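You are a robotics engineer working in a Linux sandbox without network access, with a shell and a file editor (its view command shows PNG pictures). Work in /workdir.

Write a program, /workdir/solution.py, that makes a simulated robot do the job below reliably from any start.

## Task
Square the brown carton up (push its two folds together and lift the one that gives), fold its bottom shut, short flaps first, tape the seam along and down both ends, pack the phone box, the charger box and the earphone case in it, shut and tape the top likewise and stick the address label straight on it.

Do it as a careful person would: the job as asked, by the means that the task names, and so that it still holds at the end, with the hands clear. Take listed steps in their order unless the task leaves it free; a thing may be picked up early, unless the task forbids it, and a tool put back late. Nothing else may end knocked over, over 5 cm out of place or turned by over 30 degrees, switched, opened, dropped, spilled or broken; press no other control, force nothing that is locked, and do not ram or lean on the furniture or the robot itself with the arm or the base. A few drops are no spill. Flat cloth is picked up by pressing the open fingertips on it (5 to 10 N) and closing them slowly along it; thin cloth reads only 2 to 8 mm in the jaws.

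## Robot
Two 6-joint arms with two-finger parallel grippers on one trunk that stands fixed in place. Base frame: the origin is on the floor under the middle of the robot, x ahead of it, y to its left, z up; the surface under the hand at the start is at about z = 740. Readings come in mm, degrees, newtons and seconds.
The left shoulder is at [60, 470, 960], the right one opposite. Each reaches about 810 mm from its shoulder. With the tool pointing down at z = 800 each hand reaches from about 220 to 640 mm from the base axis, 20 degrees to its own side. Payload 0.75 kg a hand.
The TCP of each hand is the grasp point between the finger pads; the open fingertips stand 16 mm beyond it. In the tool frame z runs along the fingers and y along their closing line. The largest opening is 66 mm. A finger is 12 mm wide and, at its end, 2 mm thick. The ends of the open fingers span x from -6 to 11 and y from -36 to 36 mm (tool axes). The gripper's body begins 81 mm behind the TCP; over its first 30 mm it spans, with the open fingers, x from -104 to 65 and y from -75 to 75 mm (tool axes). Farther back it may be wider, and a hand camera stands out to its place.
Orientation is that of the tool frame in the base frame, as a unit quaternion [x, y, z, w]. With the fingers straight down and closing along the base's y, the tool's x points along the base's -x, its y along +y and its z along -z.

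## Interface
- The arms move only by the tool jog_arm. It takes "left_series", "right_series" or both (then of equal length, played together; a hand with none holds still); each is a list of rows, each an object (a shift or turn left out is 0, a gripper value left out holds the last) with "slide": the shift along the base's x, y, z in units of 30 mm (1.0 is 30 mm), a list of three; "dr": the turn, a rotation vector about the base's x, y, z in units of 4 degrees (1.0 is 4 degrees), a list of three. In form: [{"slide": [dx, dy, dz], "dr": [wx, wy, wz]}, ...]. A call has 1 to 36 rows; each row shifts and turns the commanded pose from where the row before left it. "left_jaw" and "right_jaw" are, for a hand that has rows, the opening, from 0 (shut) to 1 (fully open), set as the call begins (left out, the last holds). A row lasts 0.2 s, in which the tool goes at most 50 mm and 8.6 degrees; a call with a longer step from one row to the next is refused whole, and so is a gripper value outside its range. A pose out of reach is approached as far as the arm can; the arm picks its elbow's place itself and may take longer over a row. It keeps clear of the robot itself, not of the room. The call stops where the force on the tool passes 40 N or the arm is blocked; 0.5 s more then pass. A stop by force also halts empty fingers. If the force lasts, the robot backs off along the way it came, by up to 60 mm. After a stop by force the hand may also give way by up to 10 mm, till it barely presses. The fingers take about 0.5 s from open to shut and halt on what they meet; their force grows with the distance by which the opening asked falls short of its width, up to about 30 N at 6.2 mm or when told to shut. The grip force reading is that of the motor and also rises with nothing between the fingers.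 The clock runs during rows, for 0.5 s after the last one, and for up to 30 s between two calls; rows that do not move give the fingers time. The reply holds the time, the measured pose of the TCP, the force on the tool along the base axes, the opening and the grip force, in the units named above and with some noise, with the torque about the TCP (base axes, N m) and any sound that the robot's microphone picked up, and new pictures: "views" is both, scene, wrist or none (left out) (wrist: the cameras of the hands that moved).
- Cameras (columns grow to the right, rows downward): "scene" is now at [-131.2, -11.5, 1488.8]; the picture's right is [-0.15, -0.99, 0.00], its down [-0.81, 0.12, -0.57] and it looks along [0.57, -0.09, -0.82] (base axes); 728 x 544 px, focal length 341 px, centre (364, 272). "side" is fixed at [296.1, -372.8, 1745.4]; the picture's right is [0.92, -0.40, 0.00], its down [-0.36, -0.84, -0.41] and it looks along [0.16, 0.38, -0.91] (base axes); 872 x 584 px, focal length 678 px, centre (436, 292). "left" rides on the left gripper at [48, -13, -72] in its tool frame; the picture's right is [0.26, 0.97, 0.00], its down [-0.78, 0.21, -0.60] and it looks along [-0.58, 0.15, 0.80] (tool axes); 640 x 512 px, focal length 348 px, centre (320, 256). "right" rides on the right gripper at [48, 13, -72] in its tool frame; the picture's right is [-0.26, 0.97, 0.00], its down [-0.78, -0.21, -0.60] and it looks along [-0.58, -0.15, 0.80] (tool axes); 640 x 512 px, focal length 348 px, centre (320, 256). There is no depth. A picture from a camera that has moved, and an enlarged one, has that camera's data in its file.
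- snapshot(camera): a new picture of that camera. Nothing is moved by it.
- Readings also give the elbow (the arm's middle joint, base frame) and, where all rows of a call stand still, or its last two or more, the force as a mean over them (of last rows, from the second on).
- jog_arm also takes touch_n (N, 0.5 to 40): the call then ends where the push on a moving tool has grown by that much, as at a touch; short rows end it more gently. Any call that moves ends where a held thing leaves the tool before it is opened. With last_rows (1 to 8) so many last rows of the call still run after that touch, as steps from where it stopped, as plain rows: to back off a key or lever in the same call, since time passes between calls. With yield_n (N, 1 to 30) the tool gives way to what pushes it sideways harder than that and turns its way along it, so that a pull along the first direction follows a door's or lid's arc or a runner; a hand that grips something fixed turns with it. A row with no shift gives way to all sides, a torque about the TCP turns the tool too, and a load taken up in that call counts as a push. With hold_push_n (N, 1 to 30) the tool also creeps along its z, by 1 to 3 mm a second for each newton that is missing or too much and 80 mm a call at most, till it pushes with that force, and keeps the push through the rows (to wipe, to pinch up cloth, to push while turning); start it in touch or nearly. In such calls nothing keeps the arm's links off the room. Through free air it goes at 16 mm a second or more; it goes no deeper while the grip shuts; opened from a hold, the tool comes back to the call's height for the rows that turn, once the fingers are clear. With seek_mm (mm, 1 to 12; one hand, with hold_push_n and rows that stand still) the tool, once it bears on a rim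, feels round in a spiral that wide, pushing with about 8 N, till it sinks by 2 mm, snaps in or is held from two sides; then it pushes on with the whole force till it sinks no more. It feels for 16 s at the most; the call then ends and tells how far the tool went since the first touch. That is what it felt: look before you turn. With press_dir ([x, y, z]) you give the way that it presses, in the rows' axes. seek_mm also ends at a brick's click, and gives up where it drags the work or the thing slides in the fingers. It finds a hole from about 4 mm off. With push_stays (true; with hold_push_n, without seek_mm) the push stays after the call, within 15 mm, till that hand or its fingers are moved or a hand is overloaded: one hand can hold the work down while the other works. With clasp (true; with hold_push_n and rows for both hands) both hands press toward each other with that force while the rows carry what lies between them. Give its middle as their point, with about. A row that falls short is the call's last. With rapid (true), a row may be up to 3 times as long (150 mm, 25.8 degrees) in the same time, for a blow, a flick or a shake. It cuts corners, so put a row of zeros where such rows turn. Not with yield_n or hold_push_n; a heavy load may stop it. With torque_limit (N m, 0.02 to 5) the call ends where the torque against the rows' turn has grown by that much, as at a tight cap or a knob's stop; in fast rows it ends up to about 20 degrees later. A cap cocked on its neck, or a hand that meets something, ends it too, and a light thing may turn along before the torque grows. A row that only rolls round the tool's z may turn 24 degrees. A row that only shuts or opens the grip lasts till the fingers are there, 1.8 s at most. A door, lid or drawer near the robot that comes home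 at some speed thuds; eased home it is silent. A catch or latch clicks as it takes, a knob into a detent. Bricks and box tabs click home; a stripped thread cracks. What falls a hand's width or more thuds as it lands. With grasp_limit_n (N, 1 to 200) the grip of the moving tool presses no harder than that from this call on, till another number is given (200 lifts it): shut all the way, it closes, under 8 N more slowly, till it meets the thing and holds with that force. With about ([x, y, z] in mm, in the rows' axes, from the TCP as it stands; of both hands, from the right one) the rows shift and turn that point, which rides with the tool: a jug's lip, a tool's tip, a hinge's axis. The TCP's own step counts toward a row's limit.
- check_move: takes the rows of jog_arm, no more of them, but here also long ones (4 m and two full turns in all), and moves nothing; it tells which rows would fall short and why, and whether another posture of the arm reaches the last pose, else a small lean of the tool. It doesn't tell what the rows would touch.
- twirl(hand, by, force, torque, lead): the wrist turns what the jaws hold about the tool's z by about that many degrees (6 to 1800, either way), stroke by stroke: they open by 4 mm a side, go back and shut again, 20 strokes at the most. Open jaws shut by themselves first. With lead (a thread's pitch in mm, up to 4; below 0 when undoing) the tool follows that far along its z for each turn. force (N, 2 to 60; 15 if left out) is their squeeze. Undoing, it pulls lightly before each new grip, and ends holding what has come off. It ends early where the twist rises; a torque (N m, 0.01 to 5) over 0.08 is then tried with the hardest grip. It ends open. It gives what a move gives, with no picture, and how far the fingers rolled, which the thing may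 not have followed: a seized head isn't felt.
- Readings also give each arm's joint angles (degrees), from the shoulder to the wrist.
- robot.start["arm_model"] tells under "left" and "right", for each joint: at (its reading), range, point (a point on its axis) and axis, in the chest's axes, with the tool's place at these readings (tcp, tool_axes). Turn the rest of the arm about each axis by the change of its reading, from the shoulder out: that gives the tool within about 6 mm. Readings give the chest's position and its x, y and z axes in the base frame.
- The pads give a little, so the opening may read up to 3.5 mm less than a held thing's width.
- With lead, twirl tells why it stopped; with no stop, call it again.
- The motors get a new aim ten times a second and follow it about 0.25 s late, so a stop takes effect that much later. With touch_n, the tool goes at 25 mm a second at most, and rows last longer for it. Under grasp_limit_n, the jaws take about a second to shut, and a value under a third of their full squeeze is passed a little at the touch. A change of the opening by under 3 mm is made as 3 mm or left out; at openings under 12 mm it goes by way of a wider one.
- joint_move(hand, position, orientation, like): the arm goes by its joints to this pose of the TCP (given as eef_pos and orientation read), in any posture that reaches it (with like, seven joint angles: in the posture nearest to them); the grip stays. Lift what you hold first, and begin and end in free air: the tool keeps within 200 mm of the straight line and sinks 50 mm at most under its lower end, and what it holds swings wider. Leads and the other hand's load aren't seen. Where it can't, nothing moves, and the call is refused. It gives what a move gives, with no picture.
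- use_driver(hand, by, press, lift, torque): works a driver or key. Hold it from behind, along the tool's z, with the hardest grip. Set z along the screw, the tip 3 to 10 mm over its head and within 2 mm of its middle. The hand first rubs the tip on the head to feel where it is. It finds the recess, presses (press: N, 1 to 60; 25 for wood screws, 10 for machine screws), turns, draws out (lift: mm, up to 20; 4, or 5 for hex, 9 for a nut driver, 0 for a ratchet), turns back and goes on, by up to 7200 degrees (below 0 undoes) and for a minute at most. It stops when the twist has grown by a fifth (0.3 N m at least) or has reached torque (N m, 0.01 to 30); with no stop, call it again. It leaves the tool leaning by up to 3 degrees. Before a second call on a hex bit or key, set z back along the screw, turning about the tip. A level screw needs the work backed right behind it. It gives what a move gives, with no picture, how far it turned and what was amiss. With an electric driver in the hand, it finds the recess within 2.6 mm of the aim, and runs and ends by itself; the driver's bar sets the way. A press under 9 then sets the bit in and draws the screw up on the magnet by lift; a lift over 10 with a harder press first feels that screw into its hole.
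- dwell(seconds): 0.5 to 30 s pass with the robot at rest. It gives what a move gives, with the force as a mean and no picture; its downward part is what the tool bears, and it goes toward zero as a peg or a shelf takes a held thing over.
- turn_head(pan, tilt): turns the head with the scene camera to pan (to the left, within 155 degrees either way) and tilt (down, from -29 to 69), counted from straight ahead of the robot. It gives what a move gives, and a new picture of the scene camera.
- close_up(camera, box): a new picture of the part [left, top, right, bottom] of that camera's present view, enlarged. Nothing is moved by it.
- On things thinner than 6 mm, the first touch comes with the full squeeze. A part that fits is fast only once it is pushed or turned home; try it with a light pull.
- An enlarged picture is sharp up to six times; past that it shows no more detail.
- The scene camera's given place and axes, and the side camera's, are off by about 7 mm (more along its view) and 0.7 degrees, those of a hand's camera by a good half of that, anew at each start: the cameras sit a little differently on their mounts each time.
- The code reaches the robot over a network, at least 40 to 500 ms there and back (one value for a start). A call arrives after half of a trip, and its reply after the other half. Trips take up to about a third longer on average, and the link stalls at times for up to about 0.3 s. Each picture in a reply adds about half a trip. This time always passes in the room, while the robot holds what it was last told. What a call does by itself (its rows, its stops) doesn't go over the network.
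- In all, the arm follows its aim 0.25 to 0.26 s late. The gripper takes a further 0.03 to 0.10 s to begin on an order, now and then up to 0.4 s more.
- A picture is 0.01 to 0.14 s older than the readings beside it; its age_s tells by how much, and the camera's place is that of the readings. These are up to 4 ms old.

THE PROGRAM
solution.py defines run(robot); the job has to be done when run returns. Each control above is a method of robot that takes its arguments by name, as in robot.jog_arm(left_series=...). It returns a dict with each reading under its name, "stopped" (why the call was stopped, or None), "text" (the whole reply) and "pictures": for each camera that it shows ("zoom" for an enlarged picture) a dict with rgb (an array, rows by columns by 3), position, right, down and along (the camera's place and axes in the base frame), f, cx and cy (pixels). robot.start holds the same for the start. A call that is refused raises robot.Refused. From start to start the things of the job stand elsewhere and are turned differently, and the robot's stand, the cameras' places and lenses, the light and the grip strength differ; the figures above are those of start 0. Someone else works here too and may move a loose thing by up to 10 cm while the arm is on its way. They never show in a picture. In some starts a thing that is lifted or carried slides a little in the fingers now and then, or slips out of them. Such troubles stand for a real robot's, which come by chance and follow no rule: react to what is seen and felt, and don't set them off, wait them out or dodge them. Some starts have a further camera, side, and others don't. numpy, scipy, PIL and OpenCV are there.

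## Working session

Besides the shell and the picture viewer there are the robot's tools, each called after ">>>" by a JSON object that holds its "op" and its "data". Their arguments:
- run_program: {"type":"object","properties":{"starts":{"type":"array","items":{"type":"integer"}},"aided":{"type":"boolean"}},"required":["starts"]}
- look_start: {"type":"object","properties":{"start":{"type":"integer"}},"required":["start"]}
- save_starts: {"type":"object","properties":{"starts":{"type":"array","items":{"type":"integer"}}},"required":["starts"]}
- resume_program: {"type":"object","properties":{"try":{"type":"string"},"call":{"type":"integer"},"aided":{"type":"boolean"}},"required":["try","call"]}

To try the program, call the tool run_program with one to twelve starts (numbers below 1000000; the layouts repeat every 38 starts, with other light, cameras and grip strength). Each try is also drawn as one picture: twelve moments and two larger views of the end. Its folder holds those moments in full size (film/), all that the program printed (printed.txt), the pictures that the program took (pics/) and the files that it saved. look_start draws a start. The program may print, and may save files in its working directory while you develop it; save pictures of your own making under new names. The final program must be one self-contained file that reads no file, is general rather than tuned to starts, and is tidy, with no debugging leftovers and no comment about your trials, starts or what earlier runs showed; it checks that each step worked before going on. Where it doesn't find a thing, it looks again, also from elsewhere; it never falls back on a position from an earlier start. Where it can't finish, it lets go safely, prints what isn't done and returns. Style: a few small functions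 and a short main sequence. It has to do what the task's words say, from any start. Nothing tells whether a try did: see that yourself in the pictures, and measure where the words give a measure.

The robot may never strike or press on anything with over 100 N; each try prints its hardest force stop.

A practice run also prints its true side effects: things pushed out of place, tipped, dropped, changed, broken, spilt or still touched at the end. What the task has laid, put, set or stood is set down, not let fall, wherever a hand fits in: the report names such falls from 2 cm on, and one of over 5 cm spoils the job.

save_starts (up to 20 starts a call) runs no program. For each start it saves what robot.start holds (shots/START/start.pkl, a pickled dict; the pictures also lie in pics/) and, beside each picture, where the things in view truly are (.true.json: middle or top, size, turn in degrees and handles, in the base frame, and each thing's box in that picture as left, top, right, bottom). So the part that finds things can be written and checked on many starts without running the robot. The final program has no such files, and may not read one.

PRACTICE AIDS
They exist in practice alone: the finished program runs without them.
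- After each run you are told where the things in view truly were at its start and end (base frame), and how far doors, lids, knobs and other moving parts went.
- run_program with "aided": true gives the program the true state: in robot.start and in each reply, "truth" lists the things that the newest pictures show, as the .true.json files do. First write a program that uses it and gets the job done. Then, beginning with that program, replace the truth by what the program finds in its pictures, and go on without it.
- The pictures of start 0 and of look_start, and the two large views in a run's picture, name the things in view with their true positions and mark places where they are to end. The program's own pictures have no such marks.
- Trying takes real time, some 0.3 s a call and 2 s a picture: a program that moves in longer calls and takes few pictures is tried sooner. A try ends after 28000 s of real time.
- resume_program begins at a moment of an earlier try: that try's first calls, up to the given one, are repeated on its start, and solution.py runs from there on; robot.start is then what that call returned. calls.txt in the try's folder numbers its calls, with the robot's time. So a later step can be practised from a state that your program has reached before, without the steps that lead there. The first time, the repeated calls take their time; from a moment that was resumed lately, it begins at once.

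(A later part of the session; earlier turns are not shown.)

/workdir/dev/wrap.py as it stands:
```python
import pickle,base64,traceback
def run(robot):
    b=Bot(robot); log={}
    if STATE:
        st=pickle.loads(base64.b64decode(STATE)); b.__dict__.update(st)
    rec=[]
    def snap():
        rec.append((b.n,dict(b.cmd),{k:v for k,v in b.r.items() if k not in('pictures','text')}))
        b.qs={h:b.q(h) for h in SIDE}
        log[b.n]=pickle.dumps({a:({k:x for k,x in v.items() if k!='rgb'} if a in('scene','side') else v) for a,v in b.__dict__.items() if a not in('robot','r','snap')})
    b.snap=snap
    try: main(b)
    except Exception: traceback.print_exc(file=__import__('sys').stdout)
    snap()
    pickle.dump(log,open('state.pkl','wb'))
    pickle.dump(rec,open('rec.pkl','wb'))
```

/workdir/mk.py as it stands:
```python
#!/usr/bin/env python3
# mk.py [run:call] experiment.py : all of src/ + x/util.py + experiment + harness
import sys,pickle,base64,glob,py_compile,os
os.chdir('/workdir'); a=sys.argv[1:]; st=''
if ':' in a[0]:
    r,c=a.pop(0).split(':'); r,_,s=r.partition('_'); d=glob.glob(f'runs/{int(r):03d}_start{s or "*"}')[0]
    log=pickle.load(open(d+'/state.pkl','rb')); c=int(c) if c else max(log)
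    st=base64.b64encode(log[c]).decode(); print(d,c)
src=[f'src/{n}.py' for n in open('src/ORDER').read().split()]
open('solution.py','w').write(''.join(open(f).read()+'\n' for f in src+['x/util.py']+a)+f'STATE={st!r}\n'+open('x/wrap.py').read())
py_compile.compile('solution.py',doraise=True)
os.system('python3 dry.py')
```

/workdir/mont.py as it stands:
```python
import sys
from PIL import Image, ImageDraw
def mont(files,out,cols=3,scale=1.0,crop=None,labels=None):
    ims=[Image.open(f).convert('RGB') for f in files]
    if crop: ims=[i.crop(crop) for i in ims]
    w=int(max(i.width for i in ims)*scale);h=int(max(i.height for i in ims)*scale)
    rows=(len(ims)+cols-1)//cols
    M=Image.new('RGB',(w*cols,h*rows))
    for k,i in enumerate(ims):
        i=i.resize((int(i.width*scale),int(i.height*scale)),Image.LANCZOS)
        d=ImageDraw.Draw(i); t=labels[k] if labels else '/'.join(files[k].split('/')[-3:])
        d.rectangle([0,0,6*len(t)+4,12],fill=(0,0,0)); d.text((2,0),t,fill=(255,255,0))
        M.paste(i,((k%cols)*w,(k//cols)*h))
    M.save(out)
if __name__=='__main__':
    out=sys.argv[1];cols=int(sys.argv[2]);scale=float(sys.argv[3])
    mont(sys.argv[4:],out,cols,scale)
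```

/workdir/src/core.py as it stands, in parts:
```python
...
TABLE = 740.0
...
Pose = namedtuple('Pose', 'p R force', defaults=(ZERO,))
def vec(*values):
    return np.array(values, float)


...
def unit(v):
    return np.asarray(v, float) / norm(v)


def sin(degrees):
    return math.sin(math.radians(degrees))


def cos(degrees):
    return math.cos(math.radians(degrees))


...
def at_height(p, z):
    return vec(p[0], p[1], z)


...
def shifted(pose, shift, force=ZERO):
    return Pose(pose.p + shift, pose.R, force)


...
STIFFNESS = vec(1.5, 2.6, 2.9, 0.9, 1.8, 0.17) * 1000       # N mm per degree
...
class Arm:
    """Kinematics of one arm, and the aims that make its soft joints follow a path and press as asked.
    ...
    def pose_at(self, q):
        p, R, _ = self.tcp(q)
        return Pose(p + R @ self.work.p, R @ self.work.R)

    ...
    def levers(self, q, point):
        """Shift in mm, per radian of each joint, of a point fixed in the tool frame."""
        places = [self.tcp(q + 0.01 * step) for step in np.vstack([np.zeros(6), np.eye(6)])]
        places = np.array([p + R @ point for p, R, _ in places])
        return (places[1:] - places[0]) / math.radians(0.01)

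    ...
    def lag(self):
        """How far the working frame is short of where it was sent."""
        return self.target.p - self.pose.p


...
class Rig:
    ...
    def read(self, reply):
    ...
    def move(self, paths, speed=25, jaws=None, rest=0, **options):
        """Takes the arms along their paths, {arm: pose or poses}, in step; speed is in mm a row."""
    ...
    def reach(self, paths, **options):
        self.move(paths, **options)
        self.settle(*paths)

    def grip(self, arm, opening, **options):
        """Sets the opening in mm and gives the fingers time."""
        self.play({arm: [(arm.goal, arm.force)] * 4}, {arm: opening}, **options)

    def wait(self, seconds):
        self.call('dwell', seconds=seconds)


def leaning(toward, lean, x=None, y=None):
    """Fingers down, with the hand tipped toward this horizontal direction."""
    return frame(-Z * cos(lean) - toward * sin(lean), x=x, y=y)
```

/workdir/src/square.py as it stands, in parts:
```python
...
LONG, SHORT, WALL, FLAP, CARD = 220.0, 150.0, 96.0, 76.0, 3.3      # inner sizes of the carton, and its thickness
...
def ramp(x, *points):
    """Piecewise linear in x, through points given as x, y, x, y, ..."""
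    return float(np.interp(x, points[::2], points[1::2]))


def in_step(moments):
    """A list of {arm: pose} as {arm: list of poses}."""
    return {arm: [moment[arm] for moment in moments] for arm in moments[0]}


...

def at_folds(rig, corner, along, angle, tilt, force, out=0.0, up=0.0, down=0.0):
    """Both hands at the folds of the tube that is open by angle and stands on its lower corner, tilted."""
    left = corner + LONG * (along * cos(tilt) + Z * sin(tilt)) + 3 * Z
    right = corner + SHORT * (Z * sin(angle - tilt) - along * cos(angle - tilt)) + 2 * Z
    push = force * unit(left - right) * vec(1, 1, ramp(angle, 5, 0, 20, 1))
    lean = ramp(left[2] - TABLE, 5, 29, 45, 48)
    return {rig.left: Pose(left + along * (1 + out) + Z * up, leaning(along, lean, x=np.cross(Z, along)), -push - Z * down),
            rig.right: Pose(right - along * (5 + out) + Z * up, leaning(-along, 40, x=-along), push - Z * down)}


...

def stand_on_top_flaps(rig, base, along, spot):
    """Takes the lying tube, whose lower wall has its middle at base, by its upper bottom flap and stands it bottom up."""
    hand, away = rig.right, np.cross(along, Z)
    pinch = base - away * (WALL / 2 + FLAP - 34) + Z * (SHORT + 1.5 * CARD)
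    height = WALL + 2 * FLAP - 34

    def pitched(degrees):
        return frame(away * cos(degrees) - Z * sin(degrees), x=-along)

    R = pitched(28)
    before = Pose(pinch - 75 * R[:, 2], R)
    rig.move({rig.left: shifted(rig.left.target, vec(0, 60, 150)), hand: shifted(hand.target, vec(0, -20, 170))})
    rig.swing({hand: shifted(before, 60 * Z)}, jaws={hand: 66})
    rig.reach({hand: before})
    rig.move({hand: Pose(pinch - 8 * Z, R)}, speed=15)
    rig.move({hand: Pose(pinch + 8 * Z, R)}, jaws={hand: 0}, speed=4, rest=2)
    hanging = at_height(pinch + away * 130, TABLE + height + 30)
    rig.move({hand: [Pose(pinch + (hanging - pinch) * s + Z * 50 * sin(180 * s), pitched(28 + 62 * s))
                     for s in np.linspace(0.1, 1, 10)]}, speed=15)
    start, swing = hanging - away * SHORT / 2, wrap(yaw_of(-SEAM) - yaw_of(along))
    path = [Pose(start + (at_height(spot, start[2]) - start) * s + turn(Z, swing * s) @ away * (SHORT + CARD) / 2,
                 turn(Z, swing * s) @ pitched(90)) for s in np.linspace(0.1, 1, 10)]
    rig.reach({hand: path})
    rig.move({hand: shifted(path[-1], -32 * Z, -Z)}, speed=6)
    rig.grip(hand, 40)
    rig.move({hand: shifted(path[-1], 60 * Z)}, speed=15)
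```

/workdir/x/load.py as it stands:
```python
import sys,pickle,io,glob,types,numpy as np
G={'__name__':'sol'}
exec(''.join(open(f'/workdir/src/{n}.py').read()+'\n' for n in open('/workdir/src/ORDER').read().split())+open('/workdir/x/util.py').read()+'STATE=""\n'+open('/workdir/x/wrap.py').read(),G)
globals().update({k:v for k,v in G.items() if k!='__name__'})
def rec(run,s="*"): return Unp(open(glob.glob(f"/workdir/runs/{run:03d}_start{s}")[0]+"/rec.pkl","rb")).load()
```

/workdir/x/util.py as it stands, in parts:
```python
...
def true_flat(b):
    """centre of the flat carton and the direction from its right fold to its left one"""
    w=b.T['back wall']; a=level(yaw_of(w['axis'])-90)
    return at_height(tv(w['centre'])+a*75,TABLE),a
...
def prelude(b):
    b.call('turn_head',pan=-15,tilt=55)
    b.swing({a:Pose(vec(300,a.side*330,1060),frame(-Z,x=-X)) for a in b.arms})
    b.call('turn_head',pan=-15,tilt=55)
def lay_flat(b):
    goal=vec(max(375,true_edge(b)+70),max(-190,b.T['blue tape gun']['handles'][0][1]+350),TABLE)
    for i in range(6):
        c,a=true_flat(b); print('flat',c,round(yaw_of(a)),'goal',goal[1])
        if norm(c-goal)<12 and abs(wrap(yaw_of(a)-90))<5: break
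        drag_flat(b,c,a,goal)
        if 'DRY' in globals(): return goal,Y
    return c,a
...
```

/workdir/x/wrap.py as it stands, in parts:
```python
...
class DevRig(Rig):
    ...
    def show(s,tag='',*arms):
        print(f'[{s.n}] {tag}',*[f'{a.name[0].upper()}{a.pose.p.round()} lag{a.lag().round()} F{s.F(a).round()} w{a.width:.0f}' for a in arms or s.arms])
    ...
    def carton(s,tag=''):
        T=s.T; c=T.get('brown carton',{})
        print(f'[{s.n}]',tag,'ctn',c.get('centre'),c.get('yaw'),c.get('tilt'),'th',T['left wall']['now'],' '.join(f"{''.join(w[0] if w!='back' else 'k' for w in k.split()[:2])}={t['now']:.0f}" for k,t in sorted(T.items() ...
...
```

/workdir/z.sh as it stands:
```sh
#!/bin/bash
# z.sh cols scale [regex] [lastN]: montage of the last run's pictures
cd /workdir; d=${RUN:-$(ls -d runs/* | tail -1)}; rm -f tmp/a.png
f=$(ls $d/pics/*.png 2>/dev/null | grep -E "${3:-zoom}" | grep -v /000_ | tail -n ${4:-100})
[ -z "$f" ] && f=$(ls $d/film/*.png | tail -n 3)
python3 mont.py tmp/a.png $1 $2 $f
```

>>> {"op": "run_program", "data": {"starts": [19,4], "aided": true}}

```text
start 19: the program ran to its end; ended at 87 s after 24 calls; force stops 0; side effects: none; picture: runs/066_start19/film.png
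truly, at the start (base frame, mm): brown carton middle [470.0, -66.0, 742.0], turned -89.0 degrees; phone box middle [420.0, 130.0, 757.0], turned -88.0 degrees; brown carton inside top [428.0, -67.0, 818.0], turned -89.0 degrees; charger box middle [480.0, 246.0, 757.0], turned 89.0 degrees; earphone case middle [592.0, 250.0, 752.0], turned 88.0 degrees; address label middle [685.0, 130.0, 815.0], turned -90.0 degrees; brown carton left bottom flap middle [387.0, -33.0, 748.0], turned to 0.0 degrees (shut 90.0, open 0.0); brown carton front bottom flap middle [384.0, -68.0, 742.0], turned to 0.0 degrees (shut 90.0, open 0.0); brown carton back bottom flap middle [387.0, -218.0, 751.0], turned to 0.0 degrees (shut 90.0, open 0.0); brown carton left wall middle [469.0, -31.0, 748.0], turned to 2.0 degrees (shut 90.0, open 0.0); brown carton back wall middle [473.0, -216.0, 751.0], turned to 178.0 degrees (shut 90.0, open 0.0); yellow test lead middle [425.0, 387.0, 743.0]; brown carton left top flap middle [551.0, -29.0, 748.0], turned to 0.0 degrees (shut 90.0, open 0.0); brown carton front top flap middle [556.0, -64.0, 742.0], turned to 0.0 degrees (shut 90.0, open 0.0); brown carton back top flap middle [559.0, -214.0, 751.0], turned to 0.0 degrees (shut 90.0, open 0.0); white test lead middle [530.0, 389.0, 742.0]
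truly, at the end (base frame, mm): brown carton middle [409.0, -66.0, 742.0], turned -86.0 degrees; phone box middle [418.0, 135.0, 757.0], turned -89.0 degrees; brown carton inside top [367.0, -69.0, 818.0], turned -86.0 degrees; charger box middle [480.0, 246.0, 757.0], turned 89.0 degrees; earphone case middle [592.0, 250.0, 752.0], turned 88.0 degrees; address label middle [685.0, 130.0, 815.0], turned -90.0 degrees; brown carton left bottom flap middle [325.0, -36.0, 748.0], turned to 0.2 degrees (shut 90.0, open 0.0); brown carton front bottom flap middle [323.0, -71.0, 742.0], turned to 0.0 degrees (shut 90.0, open 0.0); brown carton left wall middle [407.0, -31.0, 748.0], turned to 2.0 degrees (shut 90.0, open 0.0); brown carton back bottom flap middle [333.0, -221.0, 751.0], turned to 0.0 degrees (shut 90.0, open 0.0); brown carton back wall middle [419.0, -216.0, 751.0], turned to 178.0 degrees (shut 90.0, open 0.0); brown carton left top flap middle [490.0, -26.0, 748.0], turned to -0.0 degrees (shut 90.0, open 0.0); brown carton front top flap middle [496.0, -61.0, 742.0], turned to 0.2 degrees (shut 90.0, open 0.0); brown carton back top flap middle [505.0, -210.0, 751.0], turned to 0.1 degrees (shut 90.0, open 0.0); yellow test lead middle [425.0, 387.0, 743.0]; label feeder middle [711.0, 130.0, 777.0], turned -90.0 degrees
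truly, parts that move: brown carton left bottom flap turns from 90 (shut) to 0 (open) degrees: 0 at the start, 0 to 2.2 on the way, 0.2 at the end; brown carton front bottom flap turns from 90 (shut) to 0 (open) degrees: 0 at the start, -1.9 to 0 on the way, 0 at the end; brown carton back bottom flap turns from 90 (shut) to 0 (open) degrees: 0 at the start, 0 to 0 on the way, 0 at the end; brown carton left wall turns from 90 (shut) to 0 (open) degrees: 2 at the start, 2 to 2 on the way, 2 at the end; brown carton back wall turns from 90 (shut) to 0 (open) degrees: 178 at the start, 178 to 178 on the way, 178 at the end; brown carton left top flap turns from 90 (shut) to 0 (open) degrees: 0 at the start, 0 to 0 on the way, -0 at the end; brown carton front top flap turns from 90 (shut) to 0 (open) degrees: 0 at the start, 0 to 0.4 on the way, 0.2 at the end; brown carton back top flap turns from 90 (shut) to 0 (open) degrees: 0 at the start, 0 to 0.5 on the way, 0.1 at the end
flat [ 471.5 -141.   740. ] 91 goal -168.0
flat [ 412.3 -165.   740. ] 91 goal -168.0
[11] down L[412.  29. 749.] lag[-2.  6. -6.] F[-6.  3. 19.] w0 R[ 412. -371.  742.] lag[2. 2. 0.] F[-10.  -2.  17.] w42
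[12] in L[411.  17. 740.] lag[-0. -2.  3.] F[-9. 12. 15.] w0 R[ 416. -363.  742.] lag[-1. 14.  0.] F[ 3. -8.  6.] w44
[13] push L[397.   4. 742.] lag[13. 15.  1.] F[ 5. -4. -2.] w0 R[ 406. -344.  743.] lag[ 8. -9. -1.] F[-6. -2.  3.] w44
[13]  ctn [411.0, -74.0, 742.0] -87.0 0 th 2.0 
[14] open L[401. -28. 867.] lag[10.  9.  2.] F[ 1.  0. -6.] w0 R[ 408. -190.  892.] lag[ 4. -7. -0.] F[-8. -4.  1.] w44
[14]  ctn [409.0, -66.0, 742.0] -86.0 0 th 2.0 
[17] squared ctn [409.0, -66.0, 742.0] -86.0 0 th 2.0 
Traceback (most recent call last):
  File "solution.py", line 490, in main
    stand_on_top_flaps(b,*true_base(b),spot(b)); flaps(b,'S1')
    ~~~~~~~~~~~~~~~~~~^^^^^^^^^^^^^^^^^^^^^^^^^
  File "solution.py", line 403, in stand_on_top_flaps
    rig.move({hand: [Pose(pinch + (hanging - pinch) * s + Z * 50 * sin(180 * s), pitched(28 + 62 * s))
    ~~~~~~~~^^^^^^^^^^^^^^^^^^^^^^^^^^^^^^^^^^^^^^^^^^^^^^^^^^^^^^^^^^^^^^^^^^^^^^^^^^^^^^^^^^^^^^^^^^
  File "solution.py", line 242, in move
    track.append((arm.nearest(pose, track[-1][0], within=50), pose.force))
                  ~~~~~~~~~~~^^^^^^^^^^^^^^^^^^^^^^^^^^^^^^^
  File "solution.py", line 159, in nearest
    raise Trouble(f'the {self.name} hand cannot reach {np.round(pose.p)}')
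<run_path>.Trouble: the right hand cannot reach [442. -64. 987.]
[24] end L[409. 121. 931.] lag[1. 0. 2.] F[ 2. -2. -4.] w0 R[320. -74. 900.] lag[-1.  2.  3.] F[ 0.  0. -6.] w0

start 4: the program ran to its end; ended at 24 s after 12 calls; force stops 1, the hardest at 40 N; side effects: none; picture: runs/066_start4/film.png
truly, at the start (base frame, mm): brown carton middle [435.0, -110.0, 742.0], turned -86.0 degrees; phone box middle [349.0, 200.0, 757.0], turned -137.0 degrees; brown carton inside top [393.0, -113.0, 818.0], turned -86.0 degrees; charger box middle [480.0, 216.0, 757.0], turned -115.0 degrees; earphone case middle [480.0, 74.0, 752.0], turned 12.0 degrees; address label middle [616.0, 122.0, 815.0], turned -87.0 degrees; brown carton left bottom flap middle [351.0, -81.0, 748.0], turned to 0.0 degrees (shut 90.0, open 0.0); white test lead middle [430.0, 389.0, 742.0]; brown carton front bottom flap middle [349.0, -116.0, 742.0], turned to 0.0 degrees (shut 90.0, open 0.0); yellow test lead middle [325.0, 386.0, 743.0]; brown carton left wall middle [433.0, -75.0, 748.0], turned to 2.0 degrees (shut 90.0, open 0.0); brown carton back bottom flap middle [360.0, -266.0, 751.0], turned to 0.0 degrees (shut 90.0, open 0.0); label feeder middle [642.0, 123.0, 777.0], turned -87.0 degrees; brown carton left top flap middle [515.0, -69.0, 748.0], turned to 0.0 degrees (shut 90.0, open 0.0); brown carton back wall middle [446.0, -259.0, 751.0], turned to 178.0 degrees (shut 90.0, open 0.0); brown carton front top flap middle [521.0, -103.0, 742.0], turned to 0.0 degrees (shut 90.0, open 0.0)
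truly, at the end (base frame, mm): brown carton middle [381.0, -78.0, 742.0], turned -89.0 degrees; phone box middle [349.0, 200.0, 757.0], turned -137.0 degrees; brown carton inside top [339.0, -79.0, 818.0], turned -89.0 degrees; charger box middle [480.0, 216.0, 757.0], turned -115.0 degrees; earphone case middle [480.0, 74.0, 752.0], turned 12.0 degrees; address label middle [616.0, 122.0, 815.0], turned -87.0 degrees; brown carton left wall middle [381.0, -43.0, 748.0], turned to 2.0 degrees (shut 90.0, open 0.0); brown carton right wall middle [386.0, -263.0, 744.0], turned to 2.0 degrees (shut 90.0, open 0.0); brown carton left top flap middle [463.0, -41.0, 748.0], turned to 0.0 degrees (shut 90.0, open 0.0); brown carton left bottom flap middle [298.0, -45.0, 748.0], turned to 0.4 degrees (shut 90.0, open 0.0); brown carton right bottom flap middle [303.0, -265.0, 744.0], turned to -0.0 degrees (shut 90.0, open 0.0); brown carton back wall middle [385.0, -228.0, 751.0], turned to 178.0 degrees (shut 90.0, open 0.0); blue tape gun middle [482.0, -461.0, 769.0], turned 10.0 degrees; brown carton front top flap middle [468.0, -76.0, 742.0], turned to 0.0 degrees (shut 90.0, open 0.0); brown carton front bottom flap middle [295.0, -80.0, 742.0], turned to -0.0 degrees (shut 90.0, open 0.0); brown carton back bottom flap middle [299.0, -230.0, 751.0], turned to 0.0 degrees (shut 90.0, open 0.0)
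truly, parts that move: brown carton left bottom flap turns from 90 (shut) to 0 (open) degrees: 0 at the start, 0 to 0.4 on the way, 0.4 at the end; brown carton front bottom flap turns from 90 (shut) to 0 (open) degrees: 0 at the start, 0 to 0 on the way, -0 at the end; brown carton left wall turns from 90 (shut) to 0 (open) degrees: 2 at the start, 2 to 2 on the way, 2 at the end; brown carton back bottom flap turns from 90 (shut) to 0 (open) degrees: 0 at the start, 0 to 0 on the way, 0 at the end; brown carton left top flap turns from 90 (shut) to 0 (open) degrees: 0 at the start, 0 to 0 on the way, 0 at the end; brown carton back wall turns from 90 (shut) to 0 (open) degrees: 178 at the start, 178 to 178 on the way, 178 at the end; brown carton front top flap turns from 90 (shut) to 0 (open) degrees: 0 at the start, 0 to 0 on the way, 0 at the end; brown carton back top flap turns from 90 (shut) to 0 (open) degrees: 0 at the start, 0 to 0 on the way, 0 at the end
flat [ 440.8 -184.2  740. ] 94 goal -144.0
flat [ 382.5 -146.   740. ] 91 goal -144.0
[11] down L[377.  56. 740.] lag[ 2. -2.  3.] F[-13.  15.  20.] w0 R[ 388. -351.  746.] lag[-1.  1. -4.] F[-13.  -6.  30.] w41
STOP 12 stopped in row 5 (left hand): the force on the tool passed its limit at 40 N (the readings are from after the 
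Traceback (most recent call last):
  File "solution.py", line 377, in squeeze_open
    rig.move(hands(0, 0, 2, out=-6, down=5), speed=4); rig.show('in')
    ~~~~~~~~^^^^^^^^^^^^^^^^^^^^^^^^^^^^^^^^^^^^^^^^^
  File "solution.py", line 244, in move
    self.play({arm: track[1:] + track[-1:] * rest for arm, track in tracks.items()}, jaws, **options)
    ~~~~~~~~~^^^^^^^^^^^^^^^^^^^^^^^^^^^^^^^^^^^^^^^^^^^^^^^^^^^^^^^^^^^^^^^^^^^^^^^^^^^^^^^^^^^^^^^^
  File "solution.py", line 515, in play
    Rig.play(s,*a,**k); s.snap()
    ~~~~~~~~^^^^^^^^^^
  File "solution.py", line 271, in play
    raise Trouble(reply['stopped'] or 'an arm was in its own way or the other one\'s')
<run_path>.Trouble: stopped in row 5 (left hand): the force on the tool passed its limit at 40 N (the readings are from after the stop); the commanded pose is now the measured one
[12] end L[383.  44. 742.] lag[0. 0. 0.] F[ 2. -2. -1.] w0 R[ 387. -350.  747.] lag[0. 0. 0.] F[-2.  1.  3.] w44
```

```bash
cd /workdir
python3 - <<'E'
s=open('src/square.py').read()
a=s.index('def at_folds'); b=s.index('def stand_on_top')
s=s[:a]+'''def at_folds(rig, corner, along, angle, tilt, force=0.0, out=0.0, up=0.0):
    """Both hands at the folds of the tube that is open by angle and stands on its lower corner, tilted."""
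    left = corner + LONG * (along * cos(tilt) + Z * sin(tilt)) + 2 * Z
    right = corner + SHORT * (Z * sin(angle - tilt) - along * cos(angle - tilt)) + 3 * Z
    push = force * unit(left - right) * vec(1, 1, ramp(angle, 5, 0, 20, 1))
    lean = ramp(left[2] - TABLE, 5, 27, 45, 48)
    return {rig.left: Pose(left + along * (2 + out) + Z * up, leaning(along, lean, x=np.cross(Z, along)),
                           -push * ramp(angle, 15, 0, 30, 1) - Z * ramp(angle, 15, 3, 30, 0) * (force > 0)),
            rig.right: Pose(right - along * (5 + out) + Z * up, leaning(-along, 40, x=-along), push)}


def squeeze_open(rig, centre, along):
    """Pushes the folds together, lifting the right one, until the tube is bent well past square."""
    corner = centre - along * (LONG - SHORT) / 2
    rig.move(at_folds(rig, corner, along, 0, 0, out=12, up=70), jaws={rig.left: 0, rig.right: 44})
    rig.move(at_folds(rig, corner, along, 0, 0, out=12, up=15), speed=15)
    rig.move(at_folds(rig, corner, along, 0, 0, out=12, up=-8), speed=6); rig.show('down')
    corner = at_height(rig.left.pose.p - along * (LONG + 2), TABLE)
    floor = {arm: arm.pose.p[2] - at_folds(rig, corner, along, 0, 0)[arm].p[2] for arm in rig.arms}

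    def hands(*state, **offsets):
        return {arm: shifted(pose, Z * floor[arm], pose.force)
                for arm, pose in at_folds(rig, corner, along, *state, **offsets).items()}

    rig.move({rig.right: [shifted(rig.right.pose, Z), hands(0, 0, out=-6, up=1)[rig.right]]}, speed=6); rig.show('in')
    rig.move(hands(0, 0, 10), speed=4); rig.show('push'); rig.carton()
    for a in (4, 8, 15, 30):
        rig.move(hands(a, ramp(a, 15, 0, 125, 35), ramp(a, 8, 15, 30, 10, 60, 5)), speed=8); rig.show(a); rig.carton()
    rig.move(in_step([hands(a, ramp(a, 15, 0, 125, 35), ramp(a, 8, 15, 30, 10, 60, 5))
                      for a in (50, 70, 90, 110, 128)]), speed=8)
    rig.show('open'); rig.carton(); rig.wait(30)
    rig.move(in_step([hands(120, 22, 2), hands(108, 11), hands(92, 4), hands(85, 2, out=5)]), speed=8)
    rig.move(hands(90, 0, out=40, up=40), speed=12)


'''+s[b:]
open('src/square.py','w').write(s)
E
cat > x/a1.py <<'E'
def main(b):
    prelude(b)
    c,a=lay_flat(b)
    squeeze_open(b,c,a); b.carton('squared')
E
./mk.py x/a1.py
```

```text
dry left: [ 30. -15.  80. -17.   8. -28.] .. [ 63.  48. 103.  84.  92.  49.] right: [ -11.  -15.   84.  -26.    7. -151.] .. [ 30.  33. 135.  63.  92.  33.]
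```

>>> {"op": "run_program", "data": {"starts": [4], "aided": true}}

```text
start 4: the program ran to its end; ended at 22 s after 11 calls; force stops 1, the hardest at 40 N; side effects: none; picture: runs/067_start4/film.png
truly, at the start (base frame, mm): brown carton middle [435.0, -110.0, 742.0], turned -86.0 degrees; phone box middle [349.0, 200.0, 757.0], turned -137.0 degrees; brown carton inside top [393.0, -113.0, 818.0], turned -86.0 degrees; charger box middle [480.0, 216.0, 757.0], turned -115.0 degrees; earphone case middle [480.0, 74.0, 752.0], turned 12.0 degrees; address label middle [616.0, 122.0, 815.0], turned -87.0 degrees; brown carton left bottom flap middle [351.0, -81.0, 748.0], turned to 0.0 degrees (shut 90.0, open 0.0); white test lead middle [430.0, 389.0, 742.0]; brown carton front bottom flap middle [349.0, -116.0, 742.0], turned to 0.0 degrees (shut 90.0, open 0.0); yellow test lead middle [325.0, 386.0, 743.0]; brown carton left wall middle [433.0, -75.0, 748.0], turned to 2.0 degrees (shut 90.0, open 0.0); brown carton back bottom flap middle [360.0, -266.0, 751.0], turned to 0.0 degrees (shut 90.0, open 0.0); label feeder middle [642.0, 123.0, 777.0], turned -87.0 degrees; brown carton left top flap middle [515.0, -69.0, 748.0], turned to 0.0 degrees (shut 90.0, open 0.0); brown carton back wall middle [446.0, -259.0, 751.0], turned to 178.0 degrees (shut 90.0, open 0.0); brown carton front top flap middle [521.0, -103.0, 742.0], turned to 0.0 degrees (shut 90.0, open 0.0)
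truly, at the end (base frame, mm): brown carton middle [381.0, -72.0, 742.0], turned -89.0 degrees; phone box middle [349.0, 200.0, 757.0], turned -137.0 degrees; brown carton inside top [338.0, -73.0, 818.0], turned -89.0 degrees; charger box middle [480.0, 216.0, 757.0], turned -115.0 degrees; earphone case middle [480.0, 74.0, 752.0], turned 12.0 degrees; address label middle [616.0, 122.0, 815.0], turned -87.0 degrees; brown carton left wall middle [380.0, -37.0, 748.0], turned to 2.0 degrees (shut 90.0, open 0.0); brown carton right wall middle [383.0, -258.0, 744.0], turned to 2.0 degrees (shut 90.0, open 0.0); brown carton left bottom flap middle [298.0, -38.0, 748.0], turned to 0.4 degrees (shut 90.0, open 0.0); brown carton left top flap middle [463.0, -36.0, 748.0], turned to 0.0 degrees (shut 90.0, open 0.0); brown carton right top flap middle [465.0, -256.0, 744.0], turned to -0.0 degrees (shut 90.0, open 0.0); brown carton right bottom flap middle [300.0, -258.0, 744.0], turned to -0.0 degrees (shut 90.0, open 0.0); brown carton back wall middle [382.0, -222.0, 751.0], turned to 178.0 degrees (shut 90.0, open 0.0); blue tape gun middle [482.0, -461.0, 769.0], turned 10.0 degrees; brown carton front bottom flap middle [294.0, -73.0, 742.0], turned to 0.0 degrees (shut 90.0, open 0.0); brown carton front top flap middle [467.0, -71.0, 742.0], turned to 0.0 degrees (shut 90.0, open 0.0)
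truly, parts that move: brown carton left bottom flap turns from 90 (shut) to 0 (open) degrees: 0 at the start, 0 to 0.4 on the way, 0.4 at the end; brown carton front bottom flap turns from 90 (shut) to 0 (open) degrees: 0 at the start, 0 to 0 on the way, 0 at the end; brown carton left wall turns from 90 (shut) to 0 (open) degrees: 2 at the start, 2 to 2 on the way, 2 at the end; brown carton back bottom flap turns from 90 (shut) to 0 (open) degrees: 0 at the start, 0 to 0 on the way, 0 at the end; brown carton left top flap turns from 90 (shut) to 0 (open) degrees: 0 at the start, 0 to 0 on the way, 0 at the end; brown carton back wall turns from 90 (shut) to 0 (open) degrees: 178 at the start, 178 to 178 on the way, 178 at the end; brown carton front top flap turns from 90 (shut) to 0 (open) degrees: 0 at the start, 0 to 0 on the way, 0 at the end; brown carton back top flap turns from 90 (shut) to 0 (open) degrees: 0 at the start, 0 to 0 on the way, 0 at the end
flat [ 440.8 -184.2  740. ] 94 goal -144.0
flat [ 381.3 -147.   740. ] 91 goal -144.0
STOP 11 stopped in row 4 (right hand): the force on the tool passed its limit at 40 N (the readings are from after the
Traceback (most recent call last):
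  File "solution.py", line 373, in squeeze_open
    rig.move(at_folds(rig, corner, along, 0, 0, out=12, up=-8), speed=6); rig.show('down')
    ~~~~~~~~^^^^^^^^^^^^^^^^^^^^^^^^^^^^^^^^^^^^^^^^^^^^^^^^^^^^^^^^^^^^
  File "solution.py", line 244, in move
    self.play({arm: track[1:] + track[-1:] * rest for arm, track in tracks.items()}, jaws, **options)
    ~~~~~~~~~^^^^^^^^^^^^^^^^^^^^^^^^^^^^^^^^^^^^^^^^^^^^^^^^^^^^^^^^^^^^^^^^^^^^^^^^^^^^^^^^^^^^^^^^
  File "solution.py", line 520, in play
    Rig.play(s,*a,**k); s.snap()
    ~~~~~~~~^^^^^^^^^^
  File "solution.py", line 271, in play
    raise Trouble(reply['stopped'] or 'an arm was in its own way or the other one\'s')
<run_path>.Trouble: stopped in row 4 (right hand): the force on the tool passed its limit at 40 N (the readings are from after the stop); the commanded pose is now the measured one
[11] end L[381.  50. 741.] lag[0. 0. 0.] F[-2.  2.  4.] w0 R[ 384. -350.  747.] lag[0. 0. 0.] F[-3. -1.  7.] w42
```

```bash
cd /workdir; python3 - <<'E'
exec(open('x/load.py').read())
A=[Arm('left'),Arm('right')]
n,r=rec(67)[-2]
for a,x in zip(A,r):
    q=x[1]; L=a.levers(q,a.work.p); C=L.T@np.diag(1/(STIFFNESS*57.3))@L
    print(q,'\n',np.linalg.inv(C),np.linalg.eigh(np.linalg.inv(C)))
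E
./z.sh 2 1 film 1; ls runs/067*/film; python3 mont.py tmp/a.png 1 1.5 $(ls runs/067*/film/* | tail -1)
```

```text
[45.1 39.  94.9 36.8 31.7 16.5] 
 [[ 0.7 -0.6 -0.6]
 [-0.6  1.2  0.8]
 [-0.6  0.8  1.1]] EighResult(eigenvalues=array([0.3, 0.3, 2.4]), eigenvectors=array([[ 0.8, -0.3, -0.4],
       [ 0.1, -0.7,  0.7],
       [ 0.5,  0.6,  0.6]]))
[  -3.3   29.   125.4   59.5   47.8 -144.1] 
 [[ 0.9  0.4 -0.8]
 [ 0.4  0.9 -0.5]
 [-0.8 -0.5  1.7]] EighResult(eigenvalues=array([0.4, 0.7, 2.4]), eigenvectors=array([[-0.9,  0.1, -0.5],
       [ 0.3,  0.9, -0.4],
       [-0.4,  0.5,  0.8]]))
00_0s.png
01_0s.png
02_1s.png
03_1s.png
04_5s.png
05_5s.png
06_11s.png
07_11s.png
08_19s.png
09_19s.png
10_22s.png
11_22s.png
```

View /workdir/runs/067_start4/film.png

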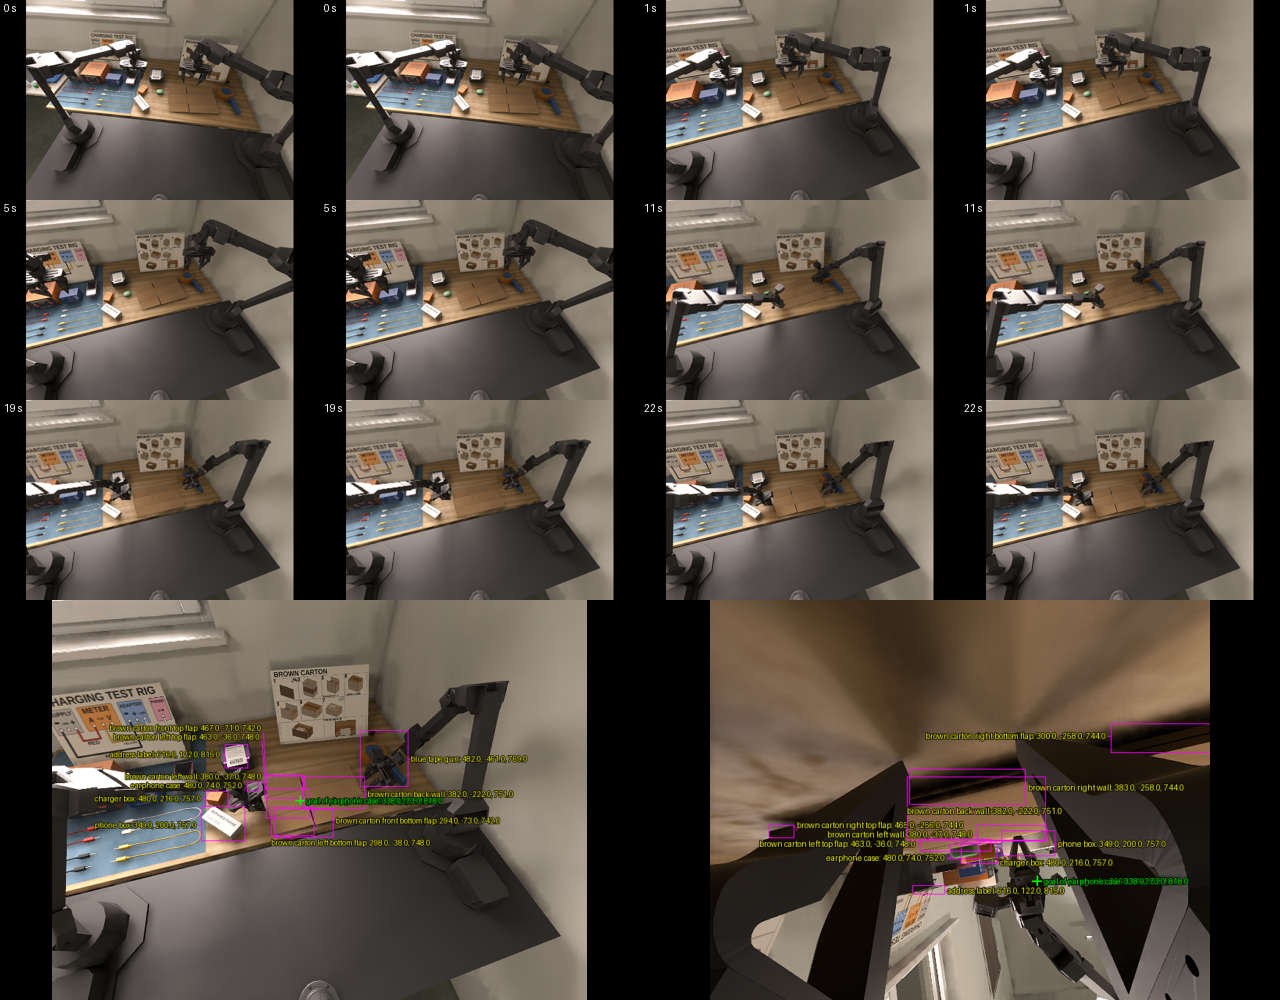

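```bash
cd /workdir
python3 - <<'E'
s=open('src/core.py').read()
s=s.replace('''    def grip(self, arm, opening''','''    def feel(self, ways, most=24, bear=3.5):
        """Edges the arms on, {arm: direction}, until each is held back by bear mm; tells whether all were."""
        free = {arm: arm.lag() @ way for arm, way in ways.items()}
        for _ in range(int(most / 3)):
            self.move({arm: shifted(arm.target, 3 * ways[arm], arm.force) for arm in free})
            free = {arm: lag for arm, lag in free.items() if arm.lag() @ ways[arm] - lag < bear}
            if not free:
                return True
        return False

    def grip(self, arm, opening''')
open('src/core.py','w').write(s)
s=open('src/square.py').read()
s=s.replace('''    rig.move(at_folds(rig, corner, along, 0, 0, out=12, up=15), speed=15)
    rig.move(at_folds(rig, corner, along, 0, 0, out=12, up=-8), speed=6); rig.show('down')
''','''    rig.reach(at_folds(rig, corner, along, 0, 0, out=12, up=12), speed=15)
    rig.feel({rig.left: -Z, rig.right: -Z}); rig.show('down')
''')
open('src/square.py','w').write(s)
E
./mk.py 67:8 x/s2.py 2>/dev/null; cat > x/s2.py <<'E'
def main(b):
    c,a=true_flat(b)
    squeeze_open(b,c,a); b.carton('squared')
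E
./mk.py 67:8 x/s2.py
```

```text
runs/067_start4 8
dry left: [ 40.  21.  94.  -2.  20. -36.] .. [ 59.  42. 105.  88.  38.  23.] right: [  -3.    4.  114.   -0.   22. -150.] .. [ 29.  34. 133.  68.  53.   3.]
runs/067_start4 8
```

>>> {"op": "resume_program", "data": {"try": "067_start4", "call": 8, "aided": true}}

```text
start 4: the program ran to its end; ended at 77 s after 19 calls; force stops 0; side effects: none; picture: runs/068_start4/film.png
truly, at the start (base frame, mm): brown carton middle [435.0, -110.0, 742.0], turned -86.0 degrees; phone box middle [349.0, 200.0, 757.0], turned -137.0 degrees; brown carton inside top [393.0, -113.0, 818.0], turned -86.0 degrees; charger box middle [480.0, 216.0, 757.0], turned -115.0 degrees; earphone case middle [480.0, 74.0, 752.0], turned 12.0 degrees; address label middle [616.0, 122.0, 815.0], turned -87.0 degrees; brown carton left bottom flap middle [351.0, -81.0, 748.0], turned to 0.0 degrees (shut 90.0, open 0.0); white test lead middle [430.0, 389.0, 742.0]; brown carton front bottom flap middle [349.0, -116.0, 742.0], turned to 0.0 degrees (shut 90.0, open 0.0); yellow test lead middle [325.0, 386.0, 743.0]; brown carton left wall middle [433.0, -75.0, 748.0], turned to 2.0 degrees (shut 90.0, open 0.0); brown carton back bottom flap middle [360.0, -266.0, 751.0], turned to 0.0 degrees (shut 90.0, open 0.0); label feeder middle [642.0, 123.0, 777.0], turned -87.0 degrees; brown carton left top flap middle [515.0, -69.0, 748.0], turned to 0.0 degrees (shut 90.0, open 0.0); brown carton back wall middle [446.0, -259.0, 751.0], turned to 178.0 degrees (shut 90.0, open 0.0); brown carton front top flap middle [521.0, -103.0, 742.0], turned to 0.0 degrees (shut 90.0, open 0.0)
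truly, at the end (base frame, mm): brown carton middle [384.0, -46.0, 742.0], turned -92.0 degrees; phone box middle [349.0, 200.0, 757.0], turned -137.0 degrees; brown carton inside top [342.0, -45.0, 819.0], turned -92.0 degrees; charger box middle [480.0, 216.0, 757.0], turned -115.0 degrees; earphone case middle [481.0, 88.0, 752.0], turned 13.0 degrees; address label middle [616.0, 122.0, 815.0], turned -87.0 degrees; brown carton left wall middle [385.0, -11.0, 748.0], turned to 2.0 degrees (shut 90.0, open 0.0); brown carton left bottom flap middle [303.0, -8.0, 748.0], turned to 0.4 degrees (shut 90.0, open 0.0); brown carton left top flap middle [468.0, -14.0, 748.0], turned to 0.0 degrees (shut 90.0, open 0.0); brown carton front bottom flap middle [298.0, -43.0, 742.0], turned to -0.0 degrees (shut 90.0, open 0.0); brown carton front top flap middle [470.0, -49.0, 742.0], turned to -0.0 degrees (shut 90.0, open 0.0); brown carton back wall middle [378.0, -196.0, 751.0], turned to 178.0 degrees (shut 90.0, open 0.0); brown carton back top flap middle [465.0, -199.0, 751.0], turned to 0.1 degrees (shut 90.0, open 0.0); brown carton back bottom flap middle [292.0, -193.0, 751.0], turned to 0.1 degrees (shut 90.0, open 0.0); label feeder middle [642.0, 123.0, 777.0], turned -87.0 degrees; yellow test lead middle [325.0, 386.0, 743.0]
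truly, parts that move: brown carton left bottom flap turns from 90 (shut) to 0 (open) degrees: 0 at the start, 0 to 0.4 on the way, 0.4 at the end; brown carton front bottom flap turns from 90 (shut) to 0 (open) degrees: 0 at the start, 0 to 0 on the way, -0 at the end; brown carton left wall turns from 90 (shut) to 0 (open) degrees: 2 at the start, 2 to 2 on the way, 2 at the end; brown carton back bottom flap turns from 90 (shut) to 0 (open) degrees: 0 at the start, 0 to 0.1 on the way, 0.1 at the end; brown carton left top flap turns from 90 (shut) to 0 (open) degrees: 0 at the start, 0 to 0 on the way, 0 at the end; brown carton back wall turns from 90 (shut) to 0 (open) degrees: 178 at the start, 178 to 178 on the way, 178 at the end; brown carton front top flap turns from 90 (shut) to 0 (open) degrees: 0 at the start, 0 to 0 on the way, -0 at the end; brown carton back top flap turns from 90 (shut) to 0 (open) degrees: 0 at the start, 0 to 0.1 on the way, 0.1 at the end
[17] down L[381.  51. 755.] lag[-2.  1. -4.] F[-2.  2.  3.] w0 R[ 386. -349.  747.] lag[-2.  0. -4.] F[-8. -3. 14.] w42
[18] in L[381.  51. 755.] lag[-2.  1. -4.] F[-1.  1.  3.] w0 R[ 382. -321.  748.] lag[2. 1. 0.] F[ 5. -1. -6.] w44
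[19] push L[381.  51. 756.] lag[-0. -0. -1.] F[-0.  1. -2.] w0 R[ 376. -314.  748.] lag[  9. -12.  -1.] F[-4.  0.  3.] w44
[19]  ctn [384.0, -56.0, 742.0] -92.0 0 th 2.0 
[20] 4 L[381.  51. 756.] lag[-0. -0. -1.] F[-0.  1. -1.] w0 R[ 372. -305.  758.] lag[ 12. -21.  -1.] F[ 5.  0. -8.] w44
[20]  ctn [384.0, -47.0, 745.0] -92.0 1 th 2.0 
[21] 8 L[381.  51. 756.] lag[-0. -0. -1.] F[-1.  0. -1.] w0 R[ 373. -303.  769.] lag[ 12. -22.  -1.] F[ 5.  0. -8.] w44
[21]  ctn [384.0, -46.0, 748.0] -92.0 3 th 2.0 
[22] 15 L[381.  51. 756.] lag[-0. -0. -1.] F[-1.  1. -1.] w0 R[ 373. -302.  786.] lag[ 11. -19.   0.] F[ 6.  0. -7.] w44
[22]  ctn [384.0, -46.0, 742.0] -92.0 0 th 2.0 
[23] 30 L[372.  31. 783.] lag[  9.  19. -10.] F[ 6. -8. -7.] w0 R[ 378. -298.  811.] lag[  7. -14.  -0.] F[ 0.  1. -7.] w44
[23]  ctn [384.0, -46.0, 742.0] -92.0 0 th 2.0 
[24] open L[376.   1. 883.] lag[ 6. 10. -2.] F[ 2. -1. -6.] w0 R[ 379. -162.  897.] lag[ 4. -6.  0.] F[-5. -4.  0.] w44
[24]  ctn [384.0, -46.0, 742.0] -92.0 0 th 2.0 
[27] squared ctn [384.0, -46.0, 742.0] -92.0 0 th 2.0
```

```bash
cd /workdir; python3 - <<'E'
exec(open('x/load.py').read())
np.set_printoptions(precision=2,suppress=True,linewidth=200)
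A=[Arm('left'),Arm('right')]
for n,r in rec(68):
    if n<=17: print(n,*[f'{a.name[0]} gz{a.pose_at(x[0]).p[2]:.1f} z{a.pose_at(x[1]).p[2]:.1f} err{(x[0]-x[1])[[1,2,4]]} way{x[4][[1,2,4]].round(1)} trim{x[5][[1,2,4]]}' for a,x in zip(A,r)])
E
```

```text
9 l gz812.0 z811.2 err[-0.39  0.5  -0.03] way[ 1. -1.  1.] trim[0. 0. 0.] r gz813.0 z812.6 err[-0.38  0.39 -0.5 ] way[ 1. -1.  1.] trim[0. 0. 0.]
10 l gz754.0 z750.1 err[-0.42  0.07 -0.15] way[ 1.   0.3 -1. ] trim[0. 0. 0.] r gz755.0 z753.7 err[-0.39  0.57 -0.22] way[ 1. -1. -1.] trim[0. 0. 0.]
11 l gz754.0 z751.1 err[-0.42  0.07  0.25] way[-1.   0.3 -1. ] trim[-0.25  0.   -0.15] r gz755.0 z752.4 err[-0.49 -0.13 -0.02] way[-1.  1. -1.] trim[-0.23  0.34 -0.22]
12 l gz754.0 z752.7 err[-0.22  0.07  0.35] way[-1.   0.3  1. ] trim[-0.67  0.   -0.  ] r gz755.0 z756.2 err[0.11 0.17 0.08] way[-1. -1. -1.] trim[-0.72  0.27 -0.22]
13 l gz754.0 z753.8 err[-0.02  0.07 -0.15] way[-1.   0.3  1. ] trim[-0.89  0.    0.35] r gz755.0 z755.3 err[ 0.11 -0.13 -0.22] way[1. 1. 1.] trim[-0.66  0.37 -0.18]
14 l gz751.0 z755.6 err[ 0.47  0.04 -0.04] way[ 1.  -0.1 -1. ] trim[-0.87  0.    0.34] r gz752.0 z753.0 err[ 0.17 -0.21 -0.26] way[ 1.  -0.1 -1. ] trim[-0.63  0.35 -0.17]
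15 l gz751.0 z755.7 err[0.47 0.04 0.06] way[ 1.  -0.1 -1. ] trim[-0.87  0.    0.34] r gz749.0 z750.6 err[ 0.23  0.2  -0.18] way[ 1. -1. -1.] trim[-0.61  0.34 -0.16]
16 l gz751.0 z755.7 err[0.47 0.04 0.06] way[ 1.  -0.1 -1. ] trim[-0.87  0.    0.34] r gz746.0 z747.9 err[ 0.2   0.4  -0.31] way[ 1. -1. -1.] trim[-0.59  0.33 -0.16]
17 l gz751.0 z754.8 err[0.37 0.04 0.06] way[ 1.  -0.1 -1. ] trim[-0.87  0.    0.34] r gz743.0 z747.0 err[ 0.57  0.3  -0.42] way[ 1. -1. -1.] trim[-0.57  0.32 -0.15]
```

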